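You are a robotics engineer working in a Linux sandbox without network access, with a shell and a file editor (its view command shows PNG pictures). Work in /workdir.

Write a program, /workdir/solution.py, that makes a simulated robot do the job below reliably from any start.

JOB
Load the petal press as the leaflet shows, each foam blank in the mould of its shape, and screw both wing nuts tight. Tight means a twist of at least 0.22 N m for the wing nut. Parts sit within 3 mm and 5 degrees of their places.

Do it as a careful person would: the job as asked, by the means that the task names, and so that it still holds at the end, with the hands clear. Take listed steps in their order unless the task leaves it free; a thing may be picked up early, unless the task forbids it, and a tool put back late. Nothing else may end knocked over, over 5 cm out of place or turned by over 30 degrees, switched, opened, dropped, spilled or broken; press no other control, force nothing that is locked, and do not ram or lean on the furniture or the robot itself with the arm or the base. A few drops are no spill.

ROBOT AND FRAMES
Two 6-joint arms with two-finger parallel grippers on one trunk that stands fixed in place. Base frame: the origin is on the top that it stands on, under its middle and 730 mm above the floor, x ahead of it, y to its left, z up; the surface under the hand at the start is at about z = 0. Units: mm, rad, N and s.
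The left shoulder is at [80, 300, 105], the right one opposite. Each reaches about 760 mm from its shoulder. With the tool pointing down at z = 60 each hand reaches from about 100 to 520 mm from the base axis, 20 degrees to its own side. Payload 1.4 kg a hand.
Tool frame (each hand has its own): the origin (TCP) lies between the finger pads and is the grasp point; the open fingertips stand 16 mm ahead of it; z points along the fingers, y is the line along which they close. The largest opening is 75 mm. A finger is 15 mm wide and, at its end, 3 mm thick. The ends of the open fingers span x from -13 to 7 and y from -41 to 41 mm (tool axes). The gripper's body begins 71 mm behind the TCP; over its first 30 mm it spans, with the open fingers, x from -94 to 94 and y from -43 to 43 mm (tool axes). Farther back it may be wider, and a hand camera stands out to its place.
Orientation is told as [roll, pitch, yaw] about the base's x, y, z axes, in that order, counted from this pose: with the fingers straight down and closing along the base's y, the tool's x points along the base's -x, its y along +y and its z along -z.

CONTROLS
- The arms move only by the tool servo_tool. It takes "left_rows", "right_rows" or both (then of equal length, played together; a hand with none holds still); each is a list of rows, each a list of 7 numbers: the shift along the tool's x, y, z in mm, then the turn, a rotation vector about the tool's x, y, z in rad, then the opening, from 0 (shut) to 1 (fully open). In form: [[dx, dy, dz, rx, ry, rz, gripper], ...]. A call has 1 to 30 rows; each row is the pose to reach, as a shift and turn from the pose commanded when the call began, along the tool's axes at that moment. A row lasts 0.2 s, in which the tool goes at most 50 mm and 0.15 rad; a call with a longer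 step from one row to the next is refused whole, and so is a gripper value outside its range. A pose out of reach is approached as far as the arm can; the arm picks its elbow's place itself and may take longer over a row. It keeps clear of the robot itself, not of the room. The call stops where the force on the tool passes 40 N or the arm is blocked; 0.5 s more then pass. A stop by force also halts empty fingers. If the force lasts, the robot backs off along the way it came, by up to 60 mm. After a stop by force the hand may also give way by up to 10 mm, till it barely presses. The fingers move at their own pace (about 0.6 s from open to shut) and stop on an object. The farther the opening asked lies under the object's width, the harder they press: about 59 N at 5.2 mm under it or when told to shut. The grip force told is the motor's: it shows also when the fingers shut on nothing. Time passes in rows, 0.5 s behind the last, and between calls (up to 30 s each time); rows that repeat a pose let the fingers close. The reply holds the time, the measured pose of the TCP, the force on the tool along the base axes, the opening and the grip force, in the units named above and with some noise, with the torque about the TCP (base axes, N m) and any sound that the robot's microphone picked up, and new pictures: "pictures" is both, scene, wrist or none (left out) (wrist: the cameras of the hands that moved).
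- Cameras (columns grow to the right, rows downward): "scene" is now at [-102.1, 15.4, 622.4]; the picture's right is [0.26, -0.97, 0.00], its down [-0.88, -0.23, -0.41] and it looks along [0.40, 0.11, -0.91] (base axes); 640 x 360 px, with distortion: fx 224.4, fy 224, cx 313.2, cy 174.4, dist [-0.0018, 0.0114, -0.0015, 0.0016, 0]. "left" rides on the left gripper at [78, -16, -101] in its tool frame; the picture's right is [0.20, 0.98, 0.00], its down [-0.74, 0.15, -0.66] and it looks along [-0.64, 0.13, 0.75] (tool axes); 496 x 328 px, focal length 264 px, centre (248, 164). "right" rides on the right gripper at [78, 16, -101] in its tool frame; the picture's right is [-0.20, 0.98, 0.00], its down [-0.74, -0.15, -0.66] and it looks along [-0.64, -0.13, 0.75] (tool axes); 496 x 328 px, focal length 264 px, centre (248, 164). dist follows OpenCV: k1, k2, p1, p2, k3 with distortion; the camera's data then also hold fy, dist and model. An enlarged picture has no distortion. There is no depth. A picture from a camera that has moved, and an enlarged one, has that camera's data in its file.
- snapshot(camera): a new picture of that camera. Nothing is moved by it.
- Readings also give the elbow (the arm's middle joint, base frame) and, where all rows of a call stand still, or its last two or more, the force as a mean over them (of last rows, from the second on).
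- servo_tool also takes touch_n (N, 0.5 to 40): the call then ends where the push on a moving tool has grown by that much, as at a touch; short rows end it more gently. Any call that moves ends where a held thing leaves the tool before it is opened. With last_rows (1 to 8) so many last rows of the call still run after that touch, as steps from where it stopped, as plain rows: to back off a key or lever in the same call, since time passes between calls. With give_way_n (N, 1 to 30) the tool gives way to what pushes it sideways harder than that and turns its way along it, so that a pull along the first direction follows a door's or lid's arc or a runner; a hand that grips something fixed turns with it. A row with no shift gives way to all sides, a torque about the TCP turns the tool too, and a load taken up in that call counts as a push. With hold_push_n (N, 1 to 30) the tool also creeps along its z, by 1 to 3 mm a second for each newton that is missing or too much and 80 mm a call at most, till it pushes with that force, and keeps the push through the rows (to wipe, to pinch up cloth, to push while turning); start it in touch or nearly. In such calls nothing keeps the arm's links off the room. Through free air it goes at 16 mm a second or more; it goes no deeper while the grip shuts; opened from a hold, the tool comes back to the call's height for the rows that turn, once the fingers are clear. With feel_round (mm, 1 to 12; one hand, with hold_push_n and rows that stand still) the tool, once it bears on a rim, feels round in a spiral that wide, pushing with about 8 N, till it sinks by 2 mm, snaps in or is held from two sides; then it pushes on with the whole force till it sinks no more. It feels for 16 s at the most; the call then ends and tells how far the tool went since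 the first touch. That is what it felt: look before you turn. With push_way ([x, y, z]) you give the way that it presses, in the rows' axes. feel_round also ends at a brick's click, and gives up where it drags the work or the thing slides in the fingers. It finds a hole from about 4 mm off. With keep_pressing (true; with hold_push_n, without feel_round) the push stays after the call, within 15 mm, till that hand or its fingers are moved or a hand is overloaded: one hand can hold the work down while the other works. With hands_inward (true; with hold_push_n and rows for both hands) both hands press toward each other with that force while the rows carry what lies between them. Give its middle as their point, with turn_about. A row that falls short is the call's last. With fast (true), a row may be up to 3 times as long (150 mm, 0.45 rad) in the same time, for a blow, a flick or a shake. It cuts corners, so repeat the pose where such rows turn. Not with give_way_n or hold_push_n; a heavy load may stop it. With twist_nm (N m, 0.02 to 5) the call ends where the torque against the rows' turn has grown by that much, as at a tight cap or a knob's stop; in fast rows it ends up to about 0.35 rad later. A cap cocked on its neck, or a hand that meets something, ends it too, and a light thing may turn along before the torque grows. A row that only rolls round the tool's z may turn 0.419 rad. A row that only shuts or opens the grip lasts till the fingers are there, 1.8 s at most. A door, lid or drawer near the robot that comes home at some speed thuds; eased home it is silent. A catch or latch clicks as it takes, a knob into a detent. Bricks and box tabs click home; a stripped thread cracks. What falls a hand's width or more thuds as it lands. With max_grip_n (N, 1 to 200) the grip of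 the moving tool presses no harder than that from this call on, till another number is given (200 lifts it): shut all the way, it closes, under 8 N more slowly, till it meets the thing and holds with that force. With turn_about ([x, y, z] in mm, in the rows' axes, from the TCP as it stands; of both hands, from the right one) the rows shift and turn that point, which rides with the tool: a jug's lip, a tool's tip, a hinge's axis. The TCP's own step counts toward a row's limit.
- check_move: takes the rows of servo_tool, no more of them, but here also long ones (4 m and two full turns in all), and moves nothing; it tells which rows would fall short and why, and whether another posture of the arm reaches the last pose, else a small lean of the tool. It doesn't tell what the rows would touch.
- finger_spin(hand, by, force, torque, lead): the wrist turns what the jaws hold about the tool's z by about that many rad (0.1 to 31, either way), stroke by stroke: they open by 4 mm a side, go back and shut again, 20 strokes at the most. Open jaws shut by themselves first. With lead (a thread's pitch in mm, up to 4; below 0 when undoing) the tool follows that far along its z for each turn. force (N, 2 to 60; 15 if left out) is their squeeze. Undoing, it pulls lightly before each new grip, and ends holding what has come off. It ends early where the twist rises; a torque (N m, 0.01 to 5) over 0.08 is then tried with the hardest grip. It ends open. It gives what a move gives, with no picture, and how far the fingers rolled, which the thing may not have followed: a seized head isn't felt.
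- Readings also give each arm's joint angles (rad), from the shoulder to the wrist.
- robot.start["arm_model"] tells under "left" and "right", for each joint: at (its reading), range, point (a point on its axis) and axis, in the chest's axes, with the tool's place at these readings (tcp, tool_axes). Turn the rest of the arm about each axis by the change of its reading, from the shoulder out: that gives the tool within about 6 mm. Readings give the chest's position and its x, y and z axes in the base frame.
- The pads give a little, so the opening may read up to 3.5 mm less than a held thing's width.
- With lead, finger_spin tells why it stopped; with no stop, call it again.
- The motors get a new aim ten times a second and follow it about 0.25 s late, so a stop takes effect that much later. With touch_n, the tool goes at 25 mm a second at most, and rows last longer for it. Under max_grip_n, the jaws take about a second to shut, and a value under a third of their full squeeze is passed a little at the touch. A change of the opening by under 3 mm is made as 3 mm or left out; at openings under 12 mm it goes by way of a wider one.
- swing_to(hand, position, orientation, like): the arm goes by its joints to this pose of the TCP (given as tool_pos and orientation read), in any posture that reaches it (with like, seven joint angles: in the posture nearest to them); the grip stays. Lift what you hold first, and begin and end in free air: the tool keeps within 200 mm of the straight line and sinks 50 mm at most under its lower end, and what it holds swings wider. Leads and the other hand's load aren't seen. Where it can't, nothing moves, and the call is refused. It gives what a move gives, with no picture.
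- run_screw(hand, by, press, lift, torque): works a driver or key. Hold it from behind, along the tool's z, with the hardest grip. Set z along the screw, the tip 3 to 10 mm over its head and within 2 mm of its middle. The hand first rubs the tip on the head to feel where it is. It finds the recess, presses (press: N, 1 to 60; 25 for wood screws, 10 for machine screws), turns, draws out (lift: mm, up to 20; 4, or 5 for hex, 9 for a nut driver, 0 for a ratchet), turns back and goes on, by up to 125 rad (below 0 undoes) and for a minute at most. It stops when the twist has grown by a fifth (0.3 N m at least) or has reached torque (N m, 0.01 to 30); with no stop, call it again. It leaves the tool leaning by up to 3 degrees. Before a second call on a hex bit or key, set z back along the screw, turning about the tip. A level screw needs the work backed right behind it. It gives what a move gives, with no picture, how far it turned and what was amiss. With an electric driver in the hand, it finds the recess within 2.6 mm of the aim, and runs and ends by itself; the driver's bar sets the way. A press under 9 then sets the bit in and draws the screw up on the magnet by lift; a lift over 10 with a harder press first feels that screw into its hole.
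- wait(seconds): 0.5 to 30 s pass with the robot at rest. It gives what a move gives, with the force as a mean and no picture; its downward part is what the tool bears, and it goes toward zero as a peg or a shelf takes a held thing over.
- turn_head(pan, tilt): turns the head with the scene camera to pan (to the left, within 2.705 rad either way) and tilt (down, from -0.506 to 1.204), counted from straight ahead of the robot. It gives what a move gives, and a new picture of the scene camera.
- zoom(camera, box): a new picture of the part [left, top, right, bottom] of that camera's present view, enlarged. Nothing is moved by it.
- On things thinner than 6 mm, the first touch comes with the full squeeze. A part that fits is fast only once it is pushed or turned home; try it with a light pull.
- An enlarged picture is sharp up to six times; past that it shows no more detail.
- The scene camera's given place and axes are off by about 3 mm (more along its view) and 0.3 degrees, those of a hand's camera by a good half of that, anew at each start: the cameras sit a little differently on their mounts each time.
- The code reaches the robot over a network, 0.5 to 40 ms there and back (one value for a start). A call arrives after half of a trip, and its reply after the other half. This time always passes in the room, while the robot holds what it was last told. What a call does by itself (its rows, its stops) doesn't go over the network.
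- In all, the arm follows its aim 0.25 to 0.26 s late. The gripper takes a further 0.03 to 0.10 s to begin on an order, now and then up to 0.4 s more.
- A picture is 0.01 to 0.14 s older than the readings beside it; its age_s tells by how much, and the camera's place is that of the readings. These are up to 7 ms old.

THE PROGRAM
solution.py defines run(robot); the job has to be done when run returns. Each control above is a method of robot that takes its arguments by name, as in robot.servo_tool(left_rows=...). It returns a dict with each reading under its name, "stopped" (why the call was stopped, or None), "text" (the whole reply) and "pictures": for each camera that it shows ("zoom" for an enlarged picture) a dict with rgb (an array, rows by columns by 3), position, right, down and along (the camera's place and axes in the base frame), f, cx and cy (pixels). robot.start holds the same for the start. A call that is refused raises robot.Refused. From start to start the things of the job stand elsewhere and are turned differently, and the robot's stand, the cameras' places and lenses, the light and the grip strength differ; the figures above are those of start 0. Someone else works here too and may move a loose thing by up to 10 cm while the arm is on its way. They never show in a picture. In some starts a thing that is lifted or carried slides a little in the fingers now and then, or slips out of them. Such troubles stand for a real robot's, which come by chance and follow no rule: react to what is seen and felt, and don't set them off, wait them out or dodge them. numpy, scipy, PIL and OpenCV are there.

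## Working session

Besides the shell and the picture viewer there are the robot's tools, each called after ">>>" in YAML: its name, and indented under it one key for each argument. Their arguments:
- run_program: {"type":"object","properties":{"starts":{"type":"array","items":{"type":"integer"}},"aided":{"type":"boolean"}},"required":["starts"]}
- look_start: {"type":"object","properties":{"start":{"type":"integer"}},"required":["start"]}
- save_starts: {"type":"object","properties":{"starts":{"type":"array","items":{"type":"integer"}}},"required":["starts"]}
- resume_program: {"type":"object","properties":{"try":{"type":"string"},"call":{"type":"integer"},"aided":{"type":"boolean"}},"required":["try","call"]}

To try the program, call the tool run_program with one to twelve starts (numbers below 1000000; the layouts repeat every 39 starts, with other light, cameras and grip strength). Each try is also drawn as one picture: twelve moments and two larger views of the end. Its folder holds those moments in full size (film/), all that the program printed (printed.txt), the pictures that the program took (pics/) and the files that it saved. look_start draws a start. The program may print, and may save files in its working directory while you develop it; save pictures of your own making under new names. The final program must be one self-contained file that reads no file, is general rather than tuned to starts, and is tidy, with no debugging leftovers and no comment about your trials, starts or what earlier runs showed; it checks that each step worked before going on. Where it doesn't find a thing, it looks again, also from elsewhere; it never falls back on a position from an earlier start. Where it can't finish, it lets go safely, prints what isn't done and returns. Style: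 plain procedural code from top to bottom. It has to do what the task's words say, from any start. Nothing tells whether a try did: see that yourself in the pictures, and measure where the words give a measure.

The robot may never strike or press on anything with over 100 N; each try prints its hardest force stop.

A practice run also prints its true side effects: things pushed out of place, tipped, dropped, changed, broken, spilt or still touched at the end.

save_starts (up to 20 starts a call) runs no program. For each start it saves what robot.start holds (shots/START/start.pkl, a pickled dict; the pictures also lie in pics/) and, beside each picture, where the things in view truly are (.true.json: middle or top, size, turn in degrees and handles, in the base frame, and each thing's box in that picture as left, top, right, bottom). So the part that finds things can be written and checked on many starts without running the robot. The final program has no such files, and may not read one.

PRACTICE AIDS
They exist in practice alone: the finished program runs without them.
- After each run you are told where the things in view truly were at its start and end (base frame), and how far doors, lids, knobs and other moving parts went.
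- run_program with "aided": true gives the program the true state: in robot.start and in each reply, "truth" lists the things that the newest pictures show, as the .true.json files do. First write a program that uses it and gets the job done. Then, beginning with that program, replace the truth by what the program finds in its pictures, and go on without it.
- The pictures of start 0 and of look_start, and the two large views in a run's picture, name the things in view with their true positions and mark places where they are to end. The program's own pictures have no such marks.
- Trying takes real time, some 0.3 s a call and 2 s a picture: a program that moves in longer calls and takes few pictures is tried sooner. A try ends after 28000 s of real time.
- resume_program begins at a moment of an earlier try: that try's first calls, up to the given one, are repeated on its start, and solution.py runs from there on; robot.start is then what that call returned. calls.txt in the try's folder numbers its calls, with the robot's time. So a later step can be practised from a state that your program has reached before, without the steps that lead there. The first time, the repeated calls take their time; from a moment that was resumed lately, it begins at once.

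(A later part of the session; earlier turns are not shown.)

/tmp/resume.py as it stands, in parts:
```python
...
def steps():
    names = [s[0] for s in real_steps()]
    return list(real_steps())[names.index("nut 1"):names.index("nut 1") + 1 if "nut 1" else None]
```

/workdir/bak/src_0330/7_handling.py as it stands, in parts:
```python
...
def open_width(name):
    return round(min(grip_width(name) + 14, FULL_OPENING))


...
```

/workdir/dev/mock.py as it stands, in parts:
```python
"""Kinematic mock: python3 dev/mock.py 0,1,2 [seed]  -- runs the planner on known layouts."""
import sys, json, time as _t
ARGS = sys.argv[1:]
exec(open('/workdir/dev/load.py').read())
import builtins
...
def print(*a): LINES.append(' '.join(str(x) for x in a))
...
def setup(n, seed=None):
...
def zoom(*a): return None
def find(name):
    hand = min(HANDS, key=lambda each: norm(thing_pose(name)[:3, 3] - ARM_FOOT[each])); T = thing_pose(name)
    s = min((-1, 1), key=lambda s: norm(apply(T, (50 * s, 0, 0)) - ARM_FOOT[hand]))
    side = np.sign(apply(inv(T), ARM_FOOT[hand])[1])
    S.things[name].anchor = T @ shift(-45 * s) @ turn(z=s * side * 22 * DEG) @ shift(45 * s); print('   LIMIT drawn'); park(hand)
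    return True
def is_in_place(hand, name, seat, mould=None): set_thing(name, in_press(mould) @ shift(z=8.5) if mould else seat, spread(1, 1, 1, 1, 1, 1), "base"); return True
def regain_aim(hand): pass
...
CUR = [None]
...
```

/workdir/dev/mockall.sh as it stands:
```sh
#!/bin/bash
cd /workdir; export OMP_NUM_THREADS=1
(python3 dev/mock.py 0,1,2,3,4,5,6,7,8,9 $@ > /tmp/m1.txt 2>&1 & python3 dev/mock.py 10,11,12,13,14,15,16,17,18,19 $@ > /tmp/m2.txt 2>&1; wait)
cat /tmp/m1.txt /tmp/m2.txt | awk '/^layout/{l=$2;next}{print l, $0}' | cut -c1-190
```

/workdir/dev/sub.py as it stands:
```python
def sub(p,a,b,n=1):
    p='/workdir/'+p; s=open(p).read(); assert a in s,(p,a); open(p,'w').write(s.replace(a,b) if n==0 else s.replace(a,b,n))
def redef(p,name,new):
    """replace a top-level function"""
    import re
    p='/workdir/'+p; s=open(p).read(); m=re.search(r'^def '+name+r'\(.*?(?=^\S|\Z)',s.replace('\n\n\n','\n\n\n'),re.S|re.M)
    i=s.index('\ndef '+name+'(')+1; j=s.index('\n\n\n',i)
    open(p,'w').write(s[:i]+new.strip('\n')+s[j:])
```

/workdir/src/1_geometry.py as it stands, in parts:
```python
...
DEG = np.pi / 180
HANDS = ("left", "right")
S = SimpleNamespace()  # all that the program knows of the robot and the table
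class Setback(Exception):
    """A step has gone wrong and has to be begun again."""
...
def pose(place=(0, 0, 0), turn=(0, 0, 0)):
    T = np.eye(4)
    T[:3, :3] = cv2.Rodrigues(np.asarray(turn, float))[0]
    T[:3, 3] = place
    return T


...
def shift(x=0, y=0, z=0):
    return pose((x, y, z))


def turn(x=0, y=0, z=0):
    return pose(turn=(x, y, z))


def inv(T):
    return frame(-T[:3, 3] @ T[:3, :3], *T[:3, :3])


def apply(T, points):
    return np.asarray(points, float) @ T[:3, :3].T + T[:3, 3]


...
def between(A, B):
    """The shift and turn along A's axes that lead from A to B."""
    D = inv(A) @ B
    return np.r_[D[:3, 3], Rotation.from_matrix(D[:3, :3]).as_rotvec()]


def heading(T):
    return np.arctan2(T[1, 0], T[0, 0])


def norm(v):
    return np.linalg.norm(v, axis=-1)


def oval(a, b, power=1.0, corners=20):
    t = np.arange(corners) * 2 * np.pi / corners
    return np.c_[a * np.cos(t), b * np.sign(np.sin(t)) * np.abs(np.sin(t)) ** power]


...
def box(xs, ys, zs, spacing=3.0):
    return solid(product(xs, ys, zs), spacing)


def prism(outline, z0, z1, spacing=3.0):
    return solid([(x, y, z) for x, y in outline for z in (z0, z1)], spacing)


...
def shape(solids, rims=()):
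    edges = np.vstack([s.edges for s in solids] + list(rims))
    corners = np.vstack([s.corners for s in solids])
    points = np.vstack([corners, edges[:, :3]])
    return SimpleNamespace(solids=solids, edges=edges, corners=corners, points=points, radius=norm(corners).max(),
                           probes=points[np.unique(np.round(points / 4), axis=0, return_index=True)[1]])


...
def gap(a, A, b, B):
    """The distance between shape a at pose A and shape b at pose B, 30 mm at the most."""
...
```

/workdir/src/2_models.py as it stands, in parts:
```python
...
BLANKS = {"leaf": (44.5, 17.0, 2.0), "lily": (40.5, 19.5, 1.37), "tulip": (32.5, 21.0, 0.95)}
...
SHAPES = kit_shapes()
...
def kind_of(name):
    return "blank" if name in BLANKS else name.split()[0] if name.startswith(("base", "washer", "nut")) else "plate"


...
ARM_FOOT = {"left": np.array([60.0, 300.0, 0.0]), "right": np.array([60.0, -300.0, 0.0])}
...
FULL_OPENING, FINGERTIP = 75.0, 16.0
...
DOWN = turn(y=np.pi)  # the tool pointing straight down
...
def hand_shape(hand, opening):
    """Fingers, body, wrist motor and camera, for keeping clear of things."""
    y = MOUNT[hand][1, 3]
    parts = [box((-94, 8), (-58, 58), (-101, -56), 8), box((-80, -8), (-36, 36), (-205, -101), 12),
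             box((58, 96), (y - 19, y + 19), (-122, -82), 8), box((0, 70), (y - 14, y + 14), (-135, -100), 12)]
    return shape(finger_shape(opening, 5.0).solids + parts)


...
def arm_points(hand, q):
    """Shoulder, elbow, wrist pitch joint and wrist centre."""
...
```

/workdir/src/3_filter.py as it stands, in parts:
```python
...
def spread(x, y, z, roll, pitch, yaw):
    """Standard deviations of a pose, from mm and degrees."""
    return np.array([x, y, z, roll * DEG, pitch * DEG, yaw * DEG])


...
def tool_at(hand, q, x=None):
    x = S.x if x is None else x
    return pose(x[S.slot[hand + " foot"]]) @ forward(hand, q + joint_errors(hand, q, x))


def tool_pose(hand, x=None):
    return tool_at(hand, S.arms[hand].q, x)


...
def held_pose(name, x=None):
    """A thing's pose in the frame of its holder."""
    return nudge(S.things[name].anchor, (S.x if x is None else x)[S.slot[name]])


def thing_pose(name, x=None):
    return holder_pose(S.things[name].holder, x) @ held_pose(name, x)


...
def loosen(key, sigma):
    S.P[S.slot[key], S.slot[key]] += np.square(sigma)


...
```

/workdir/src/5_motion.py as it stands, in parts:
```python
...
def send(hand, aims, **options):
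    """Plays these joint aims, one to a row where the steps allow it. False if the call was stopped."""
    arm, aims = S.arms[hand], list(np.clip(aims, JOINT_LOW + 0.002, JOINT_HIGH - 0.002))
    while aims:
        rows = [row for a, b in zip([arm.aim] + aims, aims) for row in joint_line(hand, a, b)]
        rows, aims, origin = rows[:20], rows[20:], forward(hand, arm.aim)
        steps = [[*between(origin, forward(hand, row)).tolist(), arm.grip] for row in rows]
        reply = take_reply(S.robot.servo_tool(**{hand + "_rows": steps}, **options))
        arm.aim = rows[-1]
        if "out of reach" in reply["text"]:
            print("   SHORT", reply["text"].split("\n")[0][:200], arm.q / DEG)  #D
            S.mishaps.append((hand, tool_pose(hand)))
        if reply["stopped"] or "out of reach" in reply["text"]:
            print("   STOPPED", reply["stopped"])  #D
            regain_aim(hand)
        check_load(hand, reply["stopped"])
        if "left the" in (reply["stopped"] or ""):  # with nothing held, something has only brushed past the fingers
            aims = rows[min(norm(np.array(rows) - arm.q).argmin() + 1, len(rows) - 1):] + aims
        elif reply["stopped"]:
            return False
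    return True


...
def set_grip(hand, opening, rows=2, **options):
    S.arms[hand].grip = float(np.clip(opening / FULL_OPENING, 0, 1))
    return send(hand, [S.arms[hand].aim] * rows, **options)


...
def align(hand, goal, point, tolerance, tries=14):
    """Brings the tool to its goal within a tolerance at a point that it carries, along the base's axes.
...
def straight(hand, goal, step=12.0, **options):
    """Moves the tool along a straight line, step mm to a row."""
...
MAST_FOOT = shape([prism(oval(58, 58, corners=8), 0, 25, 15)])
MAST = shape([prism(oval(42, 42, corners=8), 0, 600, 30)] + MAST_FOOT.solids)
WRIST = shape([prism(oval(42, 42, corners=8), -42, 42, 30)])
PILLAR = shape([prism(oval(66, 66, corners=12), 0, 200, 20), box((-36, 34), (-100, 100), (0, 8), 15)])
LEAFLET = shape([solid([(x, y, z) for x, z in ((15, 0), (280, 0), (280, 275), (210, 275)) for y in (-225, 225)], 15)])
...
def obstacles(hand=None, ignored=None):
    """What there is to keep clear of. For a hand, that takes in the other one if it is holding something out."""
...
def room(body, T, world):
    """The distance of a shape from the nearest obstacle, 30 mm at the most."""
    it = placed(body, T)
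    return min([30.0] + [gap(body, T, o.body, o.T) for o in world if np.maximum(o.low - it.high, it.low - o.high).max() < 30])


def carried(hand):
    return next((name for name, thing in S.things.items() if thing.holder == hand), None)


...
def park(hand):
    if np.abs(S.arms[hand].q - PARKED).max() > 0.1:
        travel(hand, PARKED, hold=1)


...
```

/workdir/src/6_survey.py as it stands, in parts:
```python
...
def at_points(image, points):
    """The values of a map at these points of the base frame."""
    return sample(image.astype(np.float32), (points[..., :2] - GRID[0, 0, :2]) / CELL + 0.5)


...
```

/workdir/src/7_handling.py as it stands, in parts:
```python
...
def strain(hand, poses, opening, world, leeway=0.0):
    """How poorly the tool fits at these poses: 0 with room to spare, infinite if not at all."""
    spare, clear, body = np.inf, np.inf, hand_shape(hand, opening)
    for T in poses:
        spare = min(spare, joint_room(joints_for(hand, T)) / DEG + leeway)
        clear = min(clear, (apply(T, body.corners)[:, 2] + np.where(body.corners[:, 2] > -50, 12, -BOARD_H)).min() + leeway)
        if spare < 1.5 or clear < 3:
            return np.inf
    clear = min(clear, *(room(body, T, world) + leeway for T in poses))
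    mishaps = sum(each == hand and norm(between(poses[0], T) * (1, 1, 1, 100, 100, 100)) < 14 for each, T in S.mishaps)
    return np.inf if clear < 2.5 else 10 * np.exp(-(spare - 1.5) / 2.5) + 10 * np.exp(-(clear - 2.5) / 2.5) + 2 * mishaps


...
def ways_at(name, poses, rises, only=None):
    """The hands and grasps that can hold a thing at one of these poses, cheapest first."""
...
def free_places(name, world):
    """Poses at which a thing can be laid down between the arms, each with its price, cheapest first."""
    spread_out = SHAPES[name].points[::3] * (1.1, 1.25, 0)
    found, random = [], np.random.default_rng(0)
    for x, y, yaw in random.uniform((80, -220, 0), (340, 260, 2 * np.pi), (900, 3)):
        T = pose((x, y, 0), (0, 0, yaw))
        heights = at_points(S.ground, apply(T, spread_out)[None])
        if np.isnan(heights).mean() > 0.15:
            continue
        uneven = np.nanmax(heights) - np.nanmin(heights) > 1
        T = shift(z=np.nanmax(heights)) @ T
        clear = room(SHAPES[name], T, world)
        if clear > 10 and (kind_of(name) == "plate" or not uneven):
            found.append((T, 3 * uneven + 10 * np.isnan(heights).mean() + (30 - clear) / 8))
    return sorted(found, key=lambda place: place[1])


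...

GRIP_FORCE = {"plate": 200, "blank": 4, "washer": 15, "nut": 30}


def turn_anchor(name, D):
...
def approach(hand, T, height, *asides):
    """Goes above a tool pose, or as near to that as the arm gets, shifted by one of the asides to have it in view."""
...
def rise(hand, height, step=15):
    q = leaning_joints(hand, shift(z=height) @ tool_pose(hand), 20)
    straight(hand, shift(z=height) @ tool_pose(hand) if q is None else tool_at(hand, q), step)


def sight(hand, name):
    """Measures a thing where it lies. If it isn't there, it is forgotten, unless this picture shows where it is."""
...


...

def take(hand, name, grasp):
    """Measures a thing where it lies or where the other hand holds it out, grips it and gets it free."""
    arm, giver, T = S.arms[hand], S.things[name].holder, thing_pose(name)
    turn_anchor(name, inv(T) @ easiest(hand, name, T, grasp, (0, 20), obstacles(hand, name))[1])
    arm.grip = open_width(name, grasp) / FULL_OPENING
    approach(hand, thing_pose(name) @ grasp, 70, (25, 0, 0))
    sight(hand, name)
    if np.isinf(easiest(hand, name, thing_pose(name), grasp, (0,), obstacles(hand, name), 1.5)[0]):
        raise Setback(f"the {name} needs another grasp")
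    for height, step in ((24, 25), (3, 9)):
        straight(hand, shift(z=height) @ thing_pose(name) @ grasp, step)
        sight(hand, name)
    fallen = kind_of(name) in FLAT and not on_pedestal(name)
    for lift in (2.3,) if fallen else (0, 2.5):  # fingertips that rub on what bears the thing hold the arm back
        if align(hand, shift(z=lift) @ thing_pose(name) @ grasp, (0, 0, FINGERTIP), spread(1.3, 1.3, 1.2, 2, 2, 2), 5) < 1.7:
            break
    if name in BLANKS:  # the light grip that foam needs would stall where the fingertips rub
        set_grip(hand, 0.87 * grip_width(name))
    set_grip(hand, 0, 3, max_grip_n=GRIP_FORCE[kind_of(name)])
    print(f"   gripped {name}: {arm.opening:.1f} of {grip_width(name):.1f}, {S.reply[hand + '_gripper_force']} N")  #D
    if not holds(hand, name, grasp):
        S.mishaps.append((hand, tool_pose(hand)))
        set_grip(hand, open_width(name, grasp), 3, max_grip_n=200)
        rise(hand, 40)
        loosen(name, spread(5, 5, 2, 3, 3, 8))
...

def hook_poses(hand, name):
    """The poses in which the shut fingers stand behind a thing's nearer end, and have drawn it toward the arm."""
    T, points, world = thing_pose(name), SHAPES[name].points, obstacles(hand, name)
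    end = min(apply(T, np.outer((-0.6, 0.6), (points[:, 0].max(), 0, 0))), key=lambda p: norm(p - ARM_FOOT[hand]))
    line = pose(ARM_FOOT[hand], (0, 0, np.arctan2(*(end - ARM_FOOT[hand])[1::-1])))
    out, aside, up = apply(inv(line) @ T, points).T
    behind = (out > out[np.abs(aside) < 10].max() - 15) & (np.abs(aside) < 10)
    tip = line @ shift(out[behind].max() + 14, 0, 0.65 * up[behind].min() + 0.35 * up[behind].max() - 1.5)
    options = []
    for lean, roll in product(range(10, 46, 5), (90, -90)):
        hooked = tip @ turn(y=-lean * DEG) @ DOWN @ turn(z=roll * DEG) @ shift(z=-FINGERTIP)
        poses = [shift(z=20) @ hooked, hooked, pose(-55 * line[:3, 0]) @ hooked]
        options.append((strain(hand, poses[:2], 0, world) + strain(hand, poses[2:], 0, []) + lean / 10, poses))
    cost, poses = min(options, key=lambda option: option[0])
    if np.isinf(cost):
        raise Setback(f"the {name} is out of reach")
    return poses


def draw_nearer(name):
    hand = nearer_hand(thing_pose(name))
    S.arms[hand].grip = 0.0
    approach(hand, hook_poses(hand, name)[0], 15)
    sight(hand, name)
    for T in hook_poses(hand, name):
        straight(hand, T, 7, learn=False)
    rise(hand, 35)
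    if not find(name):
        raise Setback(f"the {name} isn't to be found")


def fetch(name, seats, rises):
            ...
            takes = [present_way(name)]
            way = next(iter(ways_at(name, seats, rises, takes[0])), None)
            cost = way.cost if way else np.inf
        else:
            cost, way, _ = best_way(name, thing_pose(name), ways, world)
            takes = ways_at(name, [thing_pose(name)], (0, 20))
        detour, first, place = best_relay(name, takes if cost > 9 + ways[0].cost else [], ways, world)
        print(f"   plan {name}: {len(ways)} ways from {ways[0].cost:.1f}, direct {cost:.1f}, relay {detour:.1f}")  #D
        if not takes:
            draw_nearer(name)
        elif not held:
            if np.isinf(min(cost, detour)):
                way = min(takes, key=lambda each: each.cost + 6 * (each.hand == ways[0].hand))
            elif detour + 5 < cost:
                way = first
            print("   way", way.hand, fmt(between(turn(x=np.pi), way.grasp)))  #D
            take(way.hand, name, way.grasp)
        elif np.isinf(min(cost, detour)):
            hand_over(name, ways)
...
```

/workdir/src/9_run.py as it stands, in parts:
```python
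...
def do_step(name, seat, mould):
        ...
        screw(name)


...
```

View /workdir/pics/a.png

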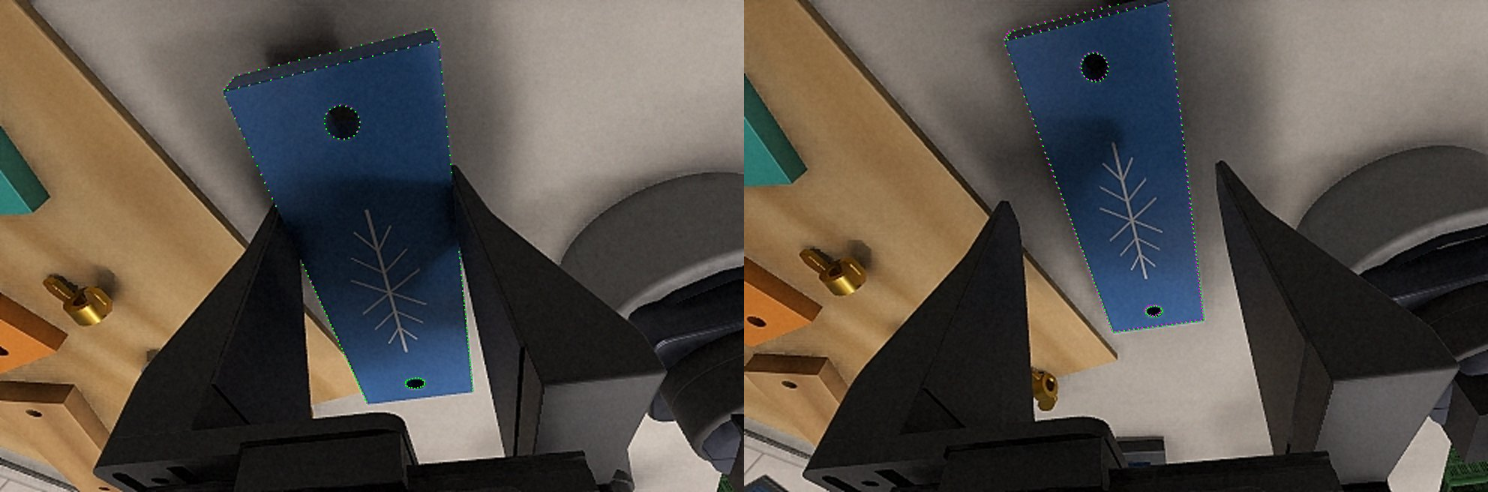

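```bash
cd /workdir && cat > /tmp/e1.py <<'E'
import sys; sys.path.insert(0,'/workdir/dev')
from sub import *
sub('src/5_motion.py','MAST = shape([prism(oval(42, 42, corners=8), 0, 600, 30)] + MAST_FOOT.solids)','MAST = shape([prism(oval(42, 42, corners=8), 0, 600, 30), prism(oval(60, 60, corners=8), 0, 60, 15)])')
sub('src/5_motion.py','box((-36, 34), (-100, 100), (0, 8), 15)])','box((-39, 37), (-103, 103), (0, 74), 15)])')
sub('src/5_motion.py','S.mishaps.append((hand, tool_pose(hand)))','S.mishaps.append((hand, tool_at(hand, arm.aim)))')
sub('src/7_handling.py','''    mishaps = sum(each == hand and norm(between(poses[0], T) * (1, 1, 1, 100, 100, 100)) < 14 for each, T in S.mishaps)
    return np.inf if clear < 2.5 else 10 * np.exp(-(spare - 1.5) / 2.5) + 10 * np.exp(-(clear - 2.5) / 2.5) + 2 * mishaps
''','''    mishaps = sum(4 / (1 + norm(between(poses[0], T) / spread(15, 15, 15, 8, 8, 8)) ** 2) for each, T in S.mishaps if each == hand)
    return np.inf if clear < 2.5 else 10 * np.exp(-(spare - 1.5) / 2.5) + 10 * np.exp(-(clear - 2.5) / 2.5) + mishaps
''')
sub('src/7_handling.py','''(30 - clear) / 8))''','''(30 - clear) / 8 + max(170 - x, 0) / 30))''')
sub('src/7_handling.py','''        if align(hand, shift(z=lift) @ thing_pose(name) @ grasp, (0, 0, FINGERTIP), spread(1.3, 1.3, 1.2, 2, 2, 2), 5) < 1.7:
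            break
    if name in BLANKS:''','''        miss = align(hand, shift(z=lift) @ thing_pose(name) @ grasp, (0, 0, FINGERTIP), spread(1.3, 1.3, 1.2, 2, 2, 2), 5)
        if miss < 1.7:
            break
    if miss > 6:
        give_up_grasp(hand, name, grasp)
    if name in BLANKS:''')
sub('src/7_handling.py','''        S.mishaps.append((hand, tool_pose(hand)))
        set_grip(hand, open_width(name, grasp), 3, max_grip_n=200)
        rise(hand, 40)
        loosen(name, spread(5, 5, 2, 3, 3, 8))
        raise Setback(f"the fingers have missed the {name}")
''','''        give_up_grasp(hand, name, grasp)
''')
sub('src/7_handling.py','''def take(hand, name, grasp):''','''def give_up_grasp(hand, name, grasp):
    S.mishaps.append((hand, thing_pose(name) @ grasp))
    set_grip(hand, open_width(name, grasp), 3, max_grip_n=200)
    rise(hand, 40)
    loosen(name, spread(5, 5, 2, 3, 3, 8))
    raise Setback(f"the fingers have missed the {name}")


def take(hand, name, grasp):''')
redef('src/7_handling.py','hook_poses','''
def pushed(name, touch, step):
    """Where a thing ends when a fingertip that sticks to it at this point takes a step."""
    T, points = thing_pose(name), SHAPES[name].points
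    gyration = points.var(axis=0).sum() / 2
    for k in range(6):
        middle = apply(T, points.mean(axis=0))
        lever = (touch + step * k / 6 - middle) * (1, 1, 0)
        slide = (gyration * step + (lever @ step) * lever) / (gyration + lever @ lever) / 6
        T = pose(middle + slide, np.cross(lever, slide) / gyration) @ pose(-middle) @ T
    return T


def awkwardness(name, T, world):
    """How hard a thing is to take at T, and how far that is from where the arms work best."""
    ways = ways_at(name, [T], (0, 20))
    crowded = max(3 - room(SHAPES[name], T, world), 0)
    stubbed = np.mean(at_points(S.ground, apply(T, SHAPES[name].points)[None]) > apply(T, SHAPES[name].points)[:, 2].min() + 4)
    return min([40] + [way.cost for way in ways]) + norm(T[:2, 3] - (250, np.clip(T[1, 3], -250, 250))) / 10 + crowded + 30 * stubbed


def best_shove(name):
    """The hand that can best push a thing to a better place with its shut fingers, and their poses; or None."""
    T, points, world, around = thing_pose(name), SHAPES[name].points, obstacles(ignored=name), obstacles()
    best, plan = awkwardness(name, T, world) + 3, None
    for way, aside in product(np.arange(0, 360, 22.5) * DEG, (0, -0.6, 0.6) if kind_of(name) == "plate" else (0,)):
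        line = pose(apply(T, points.mean(axis=0)) * (1, 1, 0), (0, 0, way))
        ahead, across, up = apply(inv(line) @ T, points).T
        lane = np.abs(across - aside * across.max()) < 10
        touch = apply(line, (ahead[lane].min(), aside * across.max(), 0.65 * up[lane].min() + 0.35 * up[lane].max() - 1.5))
        left = None
        for hand, lean, side, roll in product(HANDS, (0, 15, 30, 45, -20), (0, 25, -25), (0, 45, -45, 90, -90)):
            cost = (abs(lean) + abs(side)) / 20
            tool = (pose(touch, (0, 0, np.arctan2(*(touch - ARM_FOOT[hand])[1::-1]))) @ turn(y=-lean * DEG)
                    @ turn(x=side * DEG) @ turn(z=roll * DEG) @ DOWN @ shift(z=-FINGERTIP))
            poses = [pose(length * line[:3, 0] + (0, 0, rise)) @ tool for length, rise in ((-14, 20), (-14, 0), (SHOVE, 0))]
            if cost + (left or 0) < best:
                cost += strain(hand, poses[:2], 0, around, 1.5) / 2 + strain(hand, poses[2:], 0, world, 1.5) / 2
                if left is None and np.isfinite(cost):
                    left = awkwardness(name, pushed(name, touch, SHOVE * line[:3, 0]), world)
                if cost + (left or 0) < best:
                    best, plan = cost + left, (hand, poses)
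    print("   shove", best, plan and (plan[0], plan[1][1][:3, 3], plan[1][2][:3, 3], plan[1][1][:3, 2]))  #D
    return plan
''')
redef('src/7_handling.py','draw_nearer','''
def shove(name, hand, poses):
    """Pushes a thing along the table and finds it again. The poses go with the thing as it is seen from nearby."""
    S.arms[hand].grip, planned = 0.0, thing_pose(name)
    approach(hand, poses[0], 15)
    sight(hand, name)
    for T in poses:
        straight(hand, pose((thing_pose(name) - planned)[:3, 3]) @ T, 7, learn=False)
    rise(hand, 35)
    if not find(name):
        raise Setback(f"the {name} isn't to be found")
''')
sub('src/7_handling.py','''        if not takes:
            draw_nearer(name)
        elif not held:''','''        push = None if held or takes and takes[0].cost < 26 else best_shove(name)
        if push:
            shove(name, *push)
        elif not takes:
            break
        elif not held:''')
sub('src/7_handling.py','''"washer": 15, "nut": 30}
''','''"washer": 15, "nut": 30}
SHOVE = 42  # how far a thing is pushed at a time
''')
sub('dev/mock.py','''def find(name):
    hand = min(HANDS, key=lambda each: norm(thing_pose(name)[:3, 3] - ARM_FOOT[each])); T = thing_pose(name)
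    s = min((-1, 1), key=lambda s: norm(apply(T, (50 * s, 0, 0)) - ARM_FOOT[hand]))
    side = np.sign(apply(inv(T), ARM_FOOT[hand])[1])
    S.things[name].anchor = T @ shift(-45 * s) @ turn(z=s * side * 22 * DEG) @ shift(45 * s); print('   LIMIT drawn'); park(hand)
    return True
''','''def find(name):
    L = sys._getframe(1).f_locals; a, b = (apply(T, (0, 0, FINGERTIP)) for T in L['poses'][1:])
    d = (b - a) / norm(b - a)
    S.things[name].anchor = pushed(name, a + 14 * d, SHOVE * d); S.x[S.slot[name]] = 0; print('   LIMIT shoved'); park(L['hand'])
    return True
''')
E
python3 /tmp/e1.py && cat dev/load.py && time dev/mockall.sh 1
```

```text
import glob
__name__='offline'
exec(''.join(open(f).read() for f in sorted(glob.glob('/workdir/src/[1-9]*.py')))+open('/workdir/dev/debug.py').read())
import sys; sys.path.insert(0,'/workdir'); sys.path.insert(0,'/workdir/dev')
from mont import mont
0   nut 1: 0.7, inf, inf; 0.7, inf, inf; 0.7, 0.6, inf m=-3 least=9 8s 
0   nut 2: 0.7, inf, inf; 0.7, inf, inf; 0.7, 1.2, inf m=-1 least=19 6s 
1   nut 1: 0.8, inf, inf; 0.8, inf, inf; 0.8, 0.7, inf m=-0 least=12 6s 
1   nut 2: 0.6, inf, inf; 0.6, inf, inf; 0.6, 0.7, inf m=-0 least=16 6s 
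2   orange mould: 3.5, inf, inf; 3.5, 5.7, inf; 3.5, 4.7, inf m=-0 least=8 5s ['LIMIT shoved']
2   nut 1: 1.3, inf, inf; 1.3, inf, inf; 1.3, 1.3, inf m=-0 least=13 7s 
2   nut 2: 0.7, inf, inf; 0.7, inf, inf; 0.7, 0.7, inf m=-2 least=13 5s 
3   orange mould: 3.4, inf, inf; 3.4, inf, 7.5; 3.4, inf, 6.6; 3.4, 3.9, inf; 3.4, 2.8, inf m=-0 least=8 8s ['LIMIT shoved']
3   nut 1: 0.8, inf, inf; 0.8, inf, inf; 0.8, 1.4, inf m=-1 least=11 6s 
3   nut 2: 1.5, inf, inf; 1.5, inf, inf; 1.5, 1.9, inf m=-0 least=6 6s 
4   nut 1: 1.2, inf, inf; 1.2, inf, inf; 1.2, 0.9, inf m=-1 least=13 5s 
4   nut 2: 0.7, inf, inf; 0.7, inf, inf; 0.7, 0.6, inf m=-0 least=18 6s 
5   orange mould: 3.3, inf, inf; 3.3, 4.5, inf; 3.3, 2.4, inf m=-0 least=10 5s ['LIMIT shoved']
5   nut 1: 0.7, inf, inf; 0.7, inf, inf; 0.7, 0.6, inf m=-0 least=13 6s 
5   nut 2: 1.2, inf, inf; 1.2, inf, inf; 1.2, 1.3, inf m=-0 least=19 8s 
6   nut 1: 0.7, inf, inf; 0.7, inf, inf; 0.7, 1.4, inf m=-0 least=13 5s 
6   nut 2: 0.7, inf, inf; 0.7, inf, inf; 0.7, 0.6, inf m=-0 least=16 6s 
7   nut 1: 0.3, inf, inf; 0.3, inf, inf; 0.3, 0.6, inf m=-1 least=14 6s 
7   nut 2: 0.7, inf, inf; 0.7, inf, inf; 0.7, 0.7, inf m=-0 least=18 5s 
8   nut 1: 0.7, inf, inf; 0.7, inf, inf; 0.7, 1.8, inf m=-0 least=9 8s 
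8   nut 2: 0.7, inf, inf; 0.7, inf, inf; 0.7, 1.3, inf m=-1 least=16 8s 
9   teal mould: 3.0, 6.5, inf; 3.0, 4.1, inf m=-0 least=-0 1s 
9   nut 1: 1.5, inf, inf; 1.5, inf, inf; 1.5, 1.3, inf m=-1 least=13 4s 
9   nut 2: 0.7, inf, inf; 0.7, inf, inf; 0.7, 1.3, inf m=-1 least=17 6s 
10   nut 1: 0.7, inf, inf; 0.7, inf, inf; 0.7, 0.7, inf m=-1 least=7 6s 
10   nut 2: 0.7, inf, inf; 0.7, inf, inf; 0.7, 0.6, inf m=-0 least=18 6s 
11   nut 1: 0.7, inf, inf; 0.7, inf, inf; 0.7, 0.6, inf m=-0 least=13 7s 
11   nut 2: 1.0, inf, inf; 1.0, inf, inf; 1.0, 1.2, inf m=-0 least=19 6s 
12   orange mould: 3.3, inf, inf; 3.3, 5.8, inf; 3.3, 4.7, inf m=-0 least=11 5s ['LIMIT shoved']
12   nut 1: 0.7, inf, inf; 0.7, inf, inf; 0.7, 0.7, inf m=-0 least=6 6s 
12   nut 2: 1.3, inf, inf; 1.3, inf, inf; 1.3, 1.3, inf m=-0 least=18 6s 
13   nut 1: 0.9, inf, inf; 0.9, inf, inf; 0.9, inf, 1.7; 0.9, 1.0, inf; 0.9, 0.8, inf m=-16 least=4 11s 
13   nut 2: 9.7, inf, inf; 9.7, inf, inf; 9.7, 5.9, inf m=-0 least=18 4s 
14   nut 1: 0.7, inf, inf; 0.7, inf, inf; 0.7, 0.6, inf m=-1 least=12 7s 
14   nut 2: 0.6, inf, inf; 0.6, inf, inf; 0.6, 0.9, inf m=-0 least=10 7s 
15   nut 1: 0.6, inf, inf; 0.6, inf, inf; 0.6, 0.6, inf m=-0 least=10 6s 
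15   nut 2: 0.5, inf, inf; 0.5, inf, inf; 0.5, 0.7, inf m=-0 least=13 5s 
16   nut 1: 0.8, inf, inf; 0.8, inf, inf; 0.8, 1.3, inf m=-0 least=12 7s 
16   nut 2: 1.5, inf, inf; 1.5, inf, inf; 1.5, 1.1, inf m=-3 least=11 7s 
17   nut 1: 0.3, inf, inf; 0.3, inf, inf; 0.3, 0.6, inf m=-0 least=10 6s 
17   nut 2: 1.3, inf, inf; 1.3, inf, inf; 1.3, 1.3, inf m=-0 least=18 5s 
18   nut 1: 0.8, inf, inf; 0.8, inf, inf; 0.8, 1.2, inf m=-2 least=13 6s 
18   nut 2: 0.8, inf, inf; 0.8, inf, inf; 0.8, 1.2, inf m=-0 least=8 5s 
19   nut 1: 0.7, inf, inf; 0.7, inf, inf; 0.7, 1.2, inf m=-0 least=13 7s 
19   nut 2: 0.7, inf, inf; 0.7, inf, inf; 0.7, 1.3, inf m=-1 least=16 5s 
real	4m17.098s
user	8m19.266s
sys	0m3.181s
```

```bash
cd /workdir && export OMP_NUM_THREADS=1; (python3 dev/mock.py 9,2,3 1 log > /tmp/m1.txt & python3 dev/mock.py 13,5,12 1 log > /tmp/m2.txt; wait); grep -h -A3 -B1 "  shove " /tmp/m1.txt /tmp/m2.txt | cut -c1-220; grep -A12 "plan teal mould" /tmp/m1.txt | head -14 | cut -c1-160; grep -A40 "plan nut 1" /tmp/m2.txt | grep -v "REL\|align\|off\|held" | head -32 | cut -c1-200
```

```text
   plan orange mould: 18 ways from 3.5, direct inf, relay inf
   shove 49.03976656226917 ('left', array([549.03, 626.93,  22.56]), array([527.6 , 575.19,  22.56]), array([ 0.42,  0.27, -0.87]))
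   travel left legs=1 checks=1 margin=-0 least 8 ends 30 9
   LIMIT shoved
   travel left legs=1 checks=1 margin=-0 least 30 ends 20 30
--
   plan orange mould: 14 ways from 3.4, direct inf, relay inf
   shove 52.12607010465513 ('left', array([480.73, 721.03,  22.56]), array([429.  , 699.6 ,  22.56]), array([ 0.35,  0.36, -0.87]))
   travel left legs=2 checks=5 margin=-0 least 8 ends 30 9
   LIMIT shoved
   travel left legs=1 checks=1 margin=-0 least 23 ends 20 30
--
   plan orange mould: 17 ways from 3.3, direct inf, relay inf
   shove 43.16795336334178 ('left', array([535.22, 617.48,  22.56]), array([495.62, 577.88,  22.56]), array([ 0.42,  0.28, -0.87]))
   travel left legs=2 checks=11 margin=-0 least 10 ends 30 10
   LIMIT shoved
   travel left legs=1 checks=1 margin=-0 least 30 ends 22 30
--
   plan orange mould: 15 ways from 3.3, direct inf, relay inf
   shove 43.7065351655633 ('left', array([570.77, 581.08,  22.56]), array([519.04, 559.65,  22.56]), array([ 0.44,  0.24, -0.87]))
   travel left legs=2 checks=3 margin=-0 least 11 ends 30 11
   LIMIT shoved
   travel left legs=1 checks=1 margin=-0 least 30 ends 20 30
   plan teal mould: 38 ways from 3.0, direct 6.5, relay inf
   way left [ 20.    0.  -17.5   0.    0.    0. ]
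   travel left legs=3 checks=46 margin=-0 least 9 ends 24 9
     try [-0.  0.  3.  0.  0.  0.] [-0.    1.03 -0.   -0.41 -0.   -0.  ] [ 0.    1.03  0.   -0.41  0.    0.  ]
   align 1 [-0.01  0.04  0.04 -0.61 -0.09 -0.  ]
   gripped teal mould: 56.0 of 56.0, 0 N
   held [-0.01 -0.01  0.16 -0.03  0.56 -0.  ]
   plan teal mould: 38 ways from 3.0, direct 4.1, relay inf
   travel left legs=2 checks=5 margin=-0 least -0 ends -1 18
   REL teal mould on base [ -1.15 -48.55 141.37  -0.86   3.91  -0.  ]
     try [ 0.56 -0.15 -0.    0.    0.   -0.  ] [-0.   -0.   -0.    0.13 -0.   -0.  ] [0.   0.   0.   0.13 0.   0.  ]
   align 1 [ 0.   -0.    0.06  0.03  0.12  0.  ]
   REL teal mould on base [  0.58  -0.   123.06  -0.    -0.13   0.  ]
   off [-0.01  0.    5.06 -0.   -0.13  0.  ]
   plan nut 1: 6 ways from 0.9, direct inf, relay inf
   way left [ 14.34  -5.22  -9.19  52.48 -74.95 -89.32]
   travel left legs=3 checks=102 margin=-9 least 4 ends 8 6
     try [ 0.  0.  3.  0. -0.  0.] [-0.    1.02  0.   -0.37 -0.   -0.08] [ 0.    1.02  0.   -0.37  0.   -0.08]
   gripped nut 1: 11.7 of 39.2, 0 N
   plan nut 1: 6 ways from 0.9, direct inf, relay inf
   meeting 3.9292331452681184 (array([227.79, -23.84, 157.17]), array([-0.21, -0.3 ,  0.93]), array([  1.77,   0.  , -23.81,  -0.  , -12.  ,  -0.  ]))
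   travel left legs=4 checks=316 margin=-16 least 7 ends 5 30
   travel right legs=2 checks=3 margin=-0 least 24 ends 30 24
     try [-0. -0.  3.  0. -0. -0.] [-0.    0.5  -0.    0.12 -0.   -0.  ] [0.   0.5  0.   0.12 0.   0.  ]
   gripped nut 1: 39.2 of 39.2, 0 N
   travel left legs=1 checks=1 margin=-0 least 16 ends 15 30
   plan nut 1: 6 ways from 0.9, direct inf, relay 1.7
   relay [245.61 -90.5    6.  ] -165.24953138296993
   travel right legs=1 checks=1 margin=-0 least 30 ends 30 30
   plan nut 1: 6 ways from 0.9, direct 1.0, relay inf
   way left [  1.77   0.   -23.81  -0.   -12.    -0.  ]
   travel right legs=1 checks=1 margin=-0 least 30 ends 30 30
   travel left legs=1 checks=1 margin=-0 least 30 ends 30 30
     try [ 0.12  0.05  3.    0.02 -0.04  0.  ] [-0.    0.    0.69 -0.79 -0.   -0.03] [ 0.    0.    0.69 -0.79  0.    0.  ]
   gripped nut 1: 39.2 of 39.2, 0 N
   plan nut 1: 6 ways from 0.9, direct 0.8, relay inf
   travel left legs=2 checks=3 margin=-0 least 26 ends 23 22
     try [ 0.45 -0.24  0.   -0.01  0.    0.05] [-0.   -0.   -0.    0.11 -0.   -0.  ] [0.   0.   0.   0.11 0.   0.  ]
   fork 2.6 ('left', array([ 10.,   0., -96., 112.]))
   plan nut 2: 1 ways from 9.7, direct inf, relay inf
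   way right [ 15.35   2.16  -6.5  -65.31 -75.13  75.13]
   travel left legs=1 checks=1 margin=-0 least 19 ends 18 30
   travel right legs=1 checks=1 margin=-0 least 30 ends 30 30
     try [ 0.  0.  3.  0. -0.  0.] [-0.    0.44 -0.   -0.16 -0.   -0.  ] [ 0.    0.44  0.   -0.16  0.    0.  ]
   gripped nut 2: 11.7 of 39.2, 0 N
   plan nut 2: 1 ways from 9.7, direct inf, relay inf
```

```bash
cd /workdir && cat > /tmp/t9.py <<'E'
import sys; sys.argv=['x']
exec(open('/workdir/dev/mock.py').read())
setup(9,1)
real=route
def route(hand,goal):
    if carried(hand)=='teal mould':
        T=tool_pose(hand); w=obstacles(hand); name=carried(hand)
        builtins.print(T[:3,3],T[:3,2],S.arms[hand].q/DEG)
        bodies = [('hand',hand_shape(hand, round(S.arms[hand].opening)), T),('load',SHAPES[name], T @ held_pose(name))]+[('wrist',WRIST, pose(p)) for p in arm_points(hand, S.arms[hand].q)[2:]]
        for n,b,B in bodies:
            builtins.print(n,[(round(gap(b,B,o.body,o.T),1),o.low.round()) for o in w if gap(b,B,o.body,o.T)<15])
    return real(hand,goal)
for name,seat,mould in list(steps())[6:7]:
    builtins.print(thing_pose(name)[:3,3], heading(thing_pose(name))/DEG)
    CUR[0]=name; do_step(name,seat,mould)
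E
python3 /tmp/t9.py
```

```text
[ 19. 483.   0.] -108.0
[ 12.74 463.98  42.54] [ 0.   -0.01 -1.  ] [ 98.33 -10.94 132.99  61.79  -1.09  25.97]
hand [(np.float64(11.5), array([ -6., 197.,   0.]))]
load [(np.float64(-0.7), array([ -6., 197.,   0.]))]
wrist []
wrist []
```

```bash
cd /workdir && for s in 54 58; do awk '/^STEP leaf/{p=1} /^STEP blue cover/{p=0} p' runs/053_start$s/log.txt | grep -v "  try\|travel" | cut -c1-140 | head -52; echo ======; done
```

```text
STEP leaf
   plan leaf: 4 ways from 5.9, direct 6.0, relay inf
   way left [  4.41  -0.   -14.03  -0.   -16.    -0.  ]
   fit#46 left leaf: q=0.82 n=100 chi=0.4 d=[ 0.14  0.16 -0.02  0.11  0.41 -0.36]
   fit#47 left leaf: q=0.85 n=100 chi=0.5 d=[-0.21  0.09  0.3   0.04  0.28 -0.18]
   fit#48 left leaf: q=0.84 n=100 chi=0.2 d=[ 0.08  0.11 -0.03  0.07  0.22 -0.09]
   align 1 [ 0.83 -0.25  0.57  0.88  0.22 -0.05]
   STOPPED stopped in row 1 (left hand): the held thing left the tool; the commanded pose is now the measured one
   gripped leaf: 28.2 of 34.0, 4.3 N
   TRUTH leaf blank (379.0, 386.0, 40.0) -90.0 3
   fit#49 left leaf: q=0.83 n=77 chi=0.3 d=[ 0.55 -0.05  0.47 -0.1   0.71 -0.2 ]
   held [ 0.22 -0.03 -0.21 -0.13  1.61 -0.18]
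   plan leaf: 4 ways from 5.9, direct 4.7, relay inf
   TRUTH leaf blank (316.0, 203.0, 138.0) 40.0 3
   fit#50 left leaf: q=0.86 n=77 chi=0.2 d=[ 0.28 -0.02  0.11 -0.1   0.09 -0.06]
   fit#51 left base: q=0.97 n=97 chi=0.1 d=[-0.12 -0.3  -0.09 -0.03  0.02  0.  ]
   REL leaf on base [  1.61   1.04 138.99   0.52   0.07   0.27]
   TRUTH leaf blank (314.0, 203.0, 58.0) 39.0 2
   fit#52 left leaf: q=0.84 n=53 chi=0.1 d=[ 0.14  0.05  0.15 -0.07 -0.03  0.04]
   fit#53 left base: q=0.90 n=192 chi=0.6 d=[ 0.25 -0.27 -0.11  0.05 -0.02  0.14]
   fit#54 left blue mould: q=0.88 n=77 chi=1.2 d=[ 0.1  -0.67  0.31  0.   -0.02 -0.07]
   REL leaf on base [-0.84  2.46 58.    0.2   0.44 -0.54]
   align 2 [ 0.25 -0.05  1.14 -0.37  0.06 -0.47]
   TRUTH leaf blank (316.0, 202.0, 32.0) 39.0 2
   fit#55 left leaf: q=0.74 n=57 chi=0.0 d=[ 0.02  0.04  0.1  -0.09  0.01  0.02]
   fit#56 left base: q=0.83 n=189 chi=0.2 d=[ 0.08  0.17 -0.06  0.06  0.03  0.01]
   fit#57 left blue mould: q=0.87 n=78 chi=0.6 d=[-0.   -0.18  0.34  0.   -0.01 -0.04]
   REL leaf on base [ 0.07  0.11 32.06 -0.2   0.26 -0.53]
   off [-0.1   0.45  1.05  0.2  -0.26 -0.43]
   REL leaf on blue mould [-0.1   0.45 17.74  0.2  -0.26 -0.43]
   TRUTH leaf blank (316.0, 202.0, 26.0) 39.0 4
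   fit#58 left base: q=0.89 n=190 chi=0.1 d=[ 0.03  0.16 -0.07 -0.01  0.04  0.01]
   fit#59 left blue mould: q=0.93 n=117 chi=0.3 d=[ 0.05 -0.21 -0.01 -0.01 -0.03  0.04]
   fit#60 left base: q=0.86 n=249 chi=0.8 d=[ 0.49  0.14 -0.23  0.08 -0.05  0.18]
   fit#61 left blue mould: q=0.82 n=215 chi=1.6 d=[ 0.62 -0.17  0.33  0.02  0.05  0.05]
   overhang 80 [-0.67 -1.22] [0.94 0.93 0.9  0.88 0.86 0.81 0.8  0.79]
   fit#62 left leaf: not in view
   fit#63 left base: q=0.89 n=266 chi=0.5 d=[-0.31  0.08  0.07 -0.04  0.06 -0.12]
   fit#64 left blue mould: q=0.92 n=144 chi=0.0 d=[ 0.02 -0.02  0.04  0.    0.01 -0.02]
   overhang 80 [-0.69 -1.19] [0.92 0.89 0.89 0.86 0.81 0.73 0.73 0.67]
   fit#65 left leaf: not in view
! setback: the leaf isn't in its place
   candidate leaf 0.87 [324. 206.] 36
   fit#66 scene leaf: q=0.93 n=63 chi=2.6 d=[ 0.92 -0.88  1.48 -1.64 -3.77  3.  ]
   fit left base: only 0
   fit left blue mould: only 0
   fit#67 left base: q=0.86 n=252 chi=1.6 d=[ 0.43 -0.27  0.08 -0.02  0.04  0.25]
   fit#68 left blue mould: q=0.84 n=219 chi=1.0 d=[ 0.33 -0.15  0.29  0.02  0.02  0.06]
   overhang 80 [-0.67 -1.24] [0.94 0.94 0.92 0.88 0.87 0.81 0.8  0.76]
   fit#69 left leaf: not in view
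   fit#70 left base: q=0.87 n=270 chi=0.7 d=[-0.52  0.49 -0.18  0.02  0.1  -0.09]
   fit#71 left blue mould: q=0.91 n=139 chi=0.0 d=[ 0.02  0.01 -0.04 -0.    0.   -0.03]
======
STEP leaf
   plan leaf: 4 ways from 5.9, direct 5.9, relay inf
   way left [  4.41  -0.   -14.03  -0.   -16.    -0.  ]
   fit#46 left leaf: q=0.90 n=100 chi=1.6 d=[ 0.05  0.56 -0.05  0.06 -0.52 -0.6 ]
   fit#47 left leaf: q=0.86 n=96 chi=1.1 d=[ 0.06  0.63 -0.04  0.11 -0.13 -0.28]
   fit#48 left leaf: q=0.85 n=96 chi=1.0 d=[ 0.12  0.37 -0.26  0.07  0.04 -0.14]
   align 1 [-0.17 -0.37  0.11 -0.03  0.47 -0.06]
   STOPPED stopped in row 2 (left hand): the held thing left the tool; the commanded pose is now the measured one
   gripped leaf: 29.7 of 34.0, 2.9 N
   TRUTH leaf blank (346.0, 394.0, 44.0) -97.0 1
   fit#49 left leaf: q=0.89 n=80 chi=0.4 d=[-0.24 -0.06  0.55  0.03  0.47 -0.43]
   held [-0.66  0.    0.22  0.15  0.54 -0.41]
   plan leaf: 4 ways from 5.9, direct 4.0, relay inf
   TRUTH leaf blank (313.0, 206.0, 137.0) -175.0 0
   fit#50 left leaf: q=0.91 n=80 chi=0.0 d=[-0.01 -0.02 -0.03 -0.01  0.07 -0.02]
   fit#51 left base: q=0.97 n=96 chi=0.3 d=[ 0.4   0.36  0.07  0.01 -0.05  0.09]
   REL leaf on base [ -1.8    0.36 137.75  -0.17  -0.13  -0.26]
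   TRUTH leaf blank (314.0, 205.0, 58.0) -175.0 0
   fit#52 left leaf: q=0.89 n=80 chi=0.0 d=[ 0.01 -0.01  0.02 -0.    0.03 -0.01]
   fit#53 left base: q=0.89 n=178 chi=3.0 d=[-0.29  0.6   0.2  -0.16  0.06  0.25]
   fit#54 left blue mould: q=0.89 n=72 chi=0.9 d=[ 0.05 -0.57  0.29 -0.   -0.03  0.01]
   REL leaf on base [-1.13 -0.76 57.93  0.05 -0.06 -0.47]
   align 2 [-0.09 -0.22  0.71  0.55  0.24 -0.32]
   TRUTH leaf blank (315.0, 208.0, 31.0) -175.0 1
   fit#55 left leaf: q=0.73 n=80 chi=0.0 d=[ 0.05  0.01  0.09  0.   -0.02 -0.01]
   fit#56 left base: q=0.84 n=190 chi=3.4 d=[ 0.85 -1.1   0.14 -0.09 -0.16  0.02]
   fit#57 left blue mould: q=0.89 n=86 chi=1.7 d=[ 0.21  0.44  0.31 -0.02 -0.11  0.01]
   REL leaf on base [-0.88  1.14 31.65  0.67  0.34 -0.32]
   off [ 0.8  -0.79  0.31 -0.67 -0.31 -0.34]
   align 1 [ 0.29 -0.31  0.26  0.38  0.2   0.36]
   TRUTH leaf blank (316.0, 206.0, 32.0) -174.0 1
   fit#58 left leaf: q=0.79 n=80 chi=0.0 d=[ 0.08 -0.02  0.07  0.01 -0.01 -0.03]
   fit#59 left base: q=0.84 n=187 chi=1.0 d=[-0.32 -0.02  0.09  0.02  0.09 -0.09]
   fit#60 left blue mould: q=0.86 n=87 chi=0.8 d=[ 0.21  0.09  0.1  -0.02 -0.12 -0.08]
   REL leaf on base [ 0.36  0.   31.65  0.36  0.14  0.41]
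   off [-0.49  0.34  0.24 -0.36 -0.1   0.42]
   REL leaf on blue mould [-0.49  0.34 17.19 -0.36 -0.1   0.42]
   TRUTH leaf blank (316.0, 206.0, 26.0) -174.0 3
   fit#61 left base: q=0.86 n=186 chi=0.5 d=[ 0.24 -0.2   0.39 -0.04 -0.03 -0.04]
   fit#62 left blue mould: q=0.88 n=107 chi=0.2 d=[ 0.03 -0.08  0.2  -0.   -0.    0.01]
   overhang 69 [-0.71 -1.21] [1.   0.99 0.94 0.93 0.91 0.89 0.86 0.83]
   fit#63 left leaf: not in view
   fit#64 left base: q=0.73 n=317 chi=1.8 d=[-1.   -0.15  0.19  0.05  0.21 -0.17]
   fit#65 left blue mould: q=0.76 n=237 chi=1.8 d=[ 0.49 -0.11  0.5   0.01 -0.01 -0.09]
   overhang 65 [-0.76 -1.19] [0.96 0.94 0.88 0.87 0.83 0.61 0.52 0.51]
   fit#66 left leaf: not in view
   fit#67 left base: q=0.86 n=307 chi=4.8 d=[-1.36  0.45 -0.67 -0.03  0.44  0.2 ]
   fit#68 left blue mould: q=0.88 n=173 chi=0.3 d=[ 0.17 -0.12 -0.14  0.   -0.04  0.03]
   overhang 80 [-0.67 -1.23] [0.69 0.63 0.62 0.61 0.6  0.58 0.57 0.53]
   fit#69 left leaf: not in view
! setback: the leaf isn't in its place
   candidate leaf 0.88 [324. 212.] 6
======
```

```bash
cd /workdir && python3 - <<'E'
import cv2,numpy as np,glob
rows=[]
for s,ids in ((54,(55,59,61)),(58,(58,62,65))):
    rows.append(np.hstack([cv2.resize(cv2.imread(glob.glob(f'/workdir/runs/053_start{s}/fit{i:03d}*')[0]),(620,410)) for i in ids]))
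cv2.imwrite('/workdir/pics/a.png',np.vstack(rows))
E
```

```text
(no output)
```

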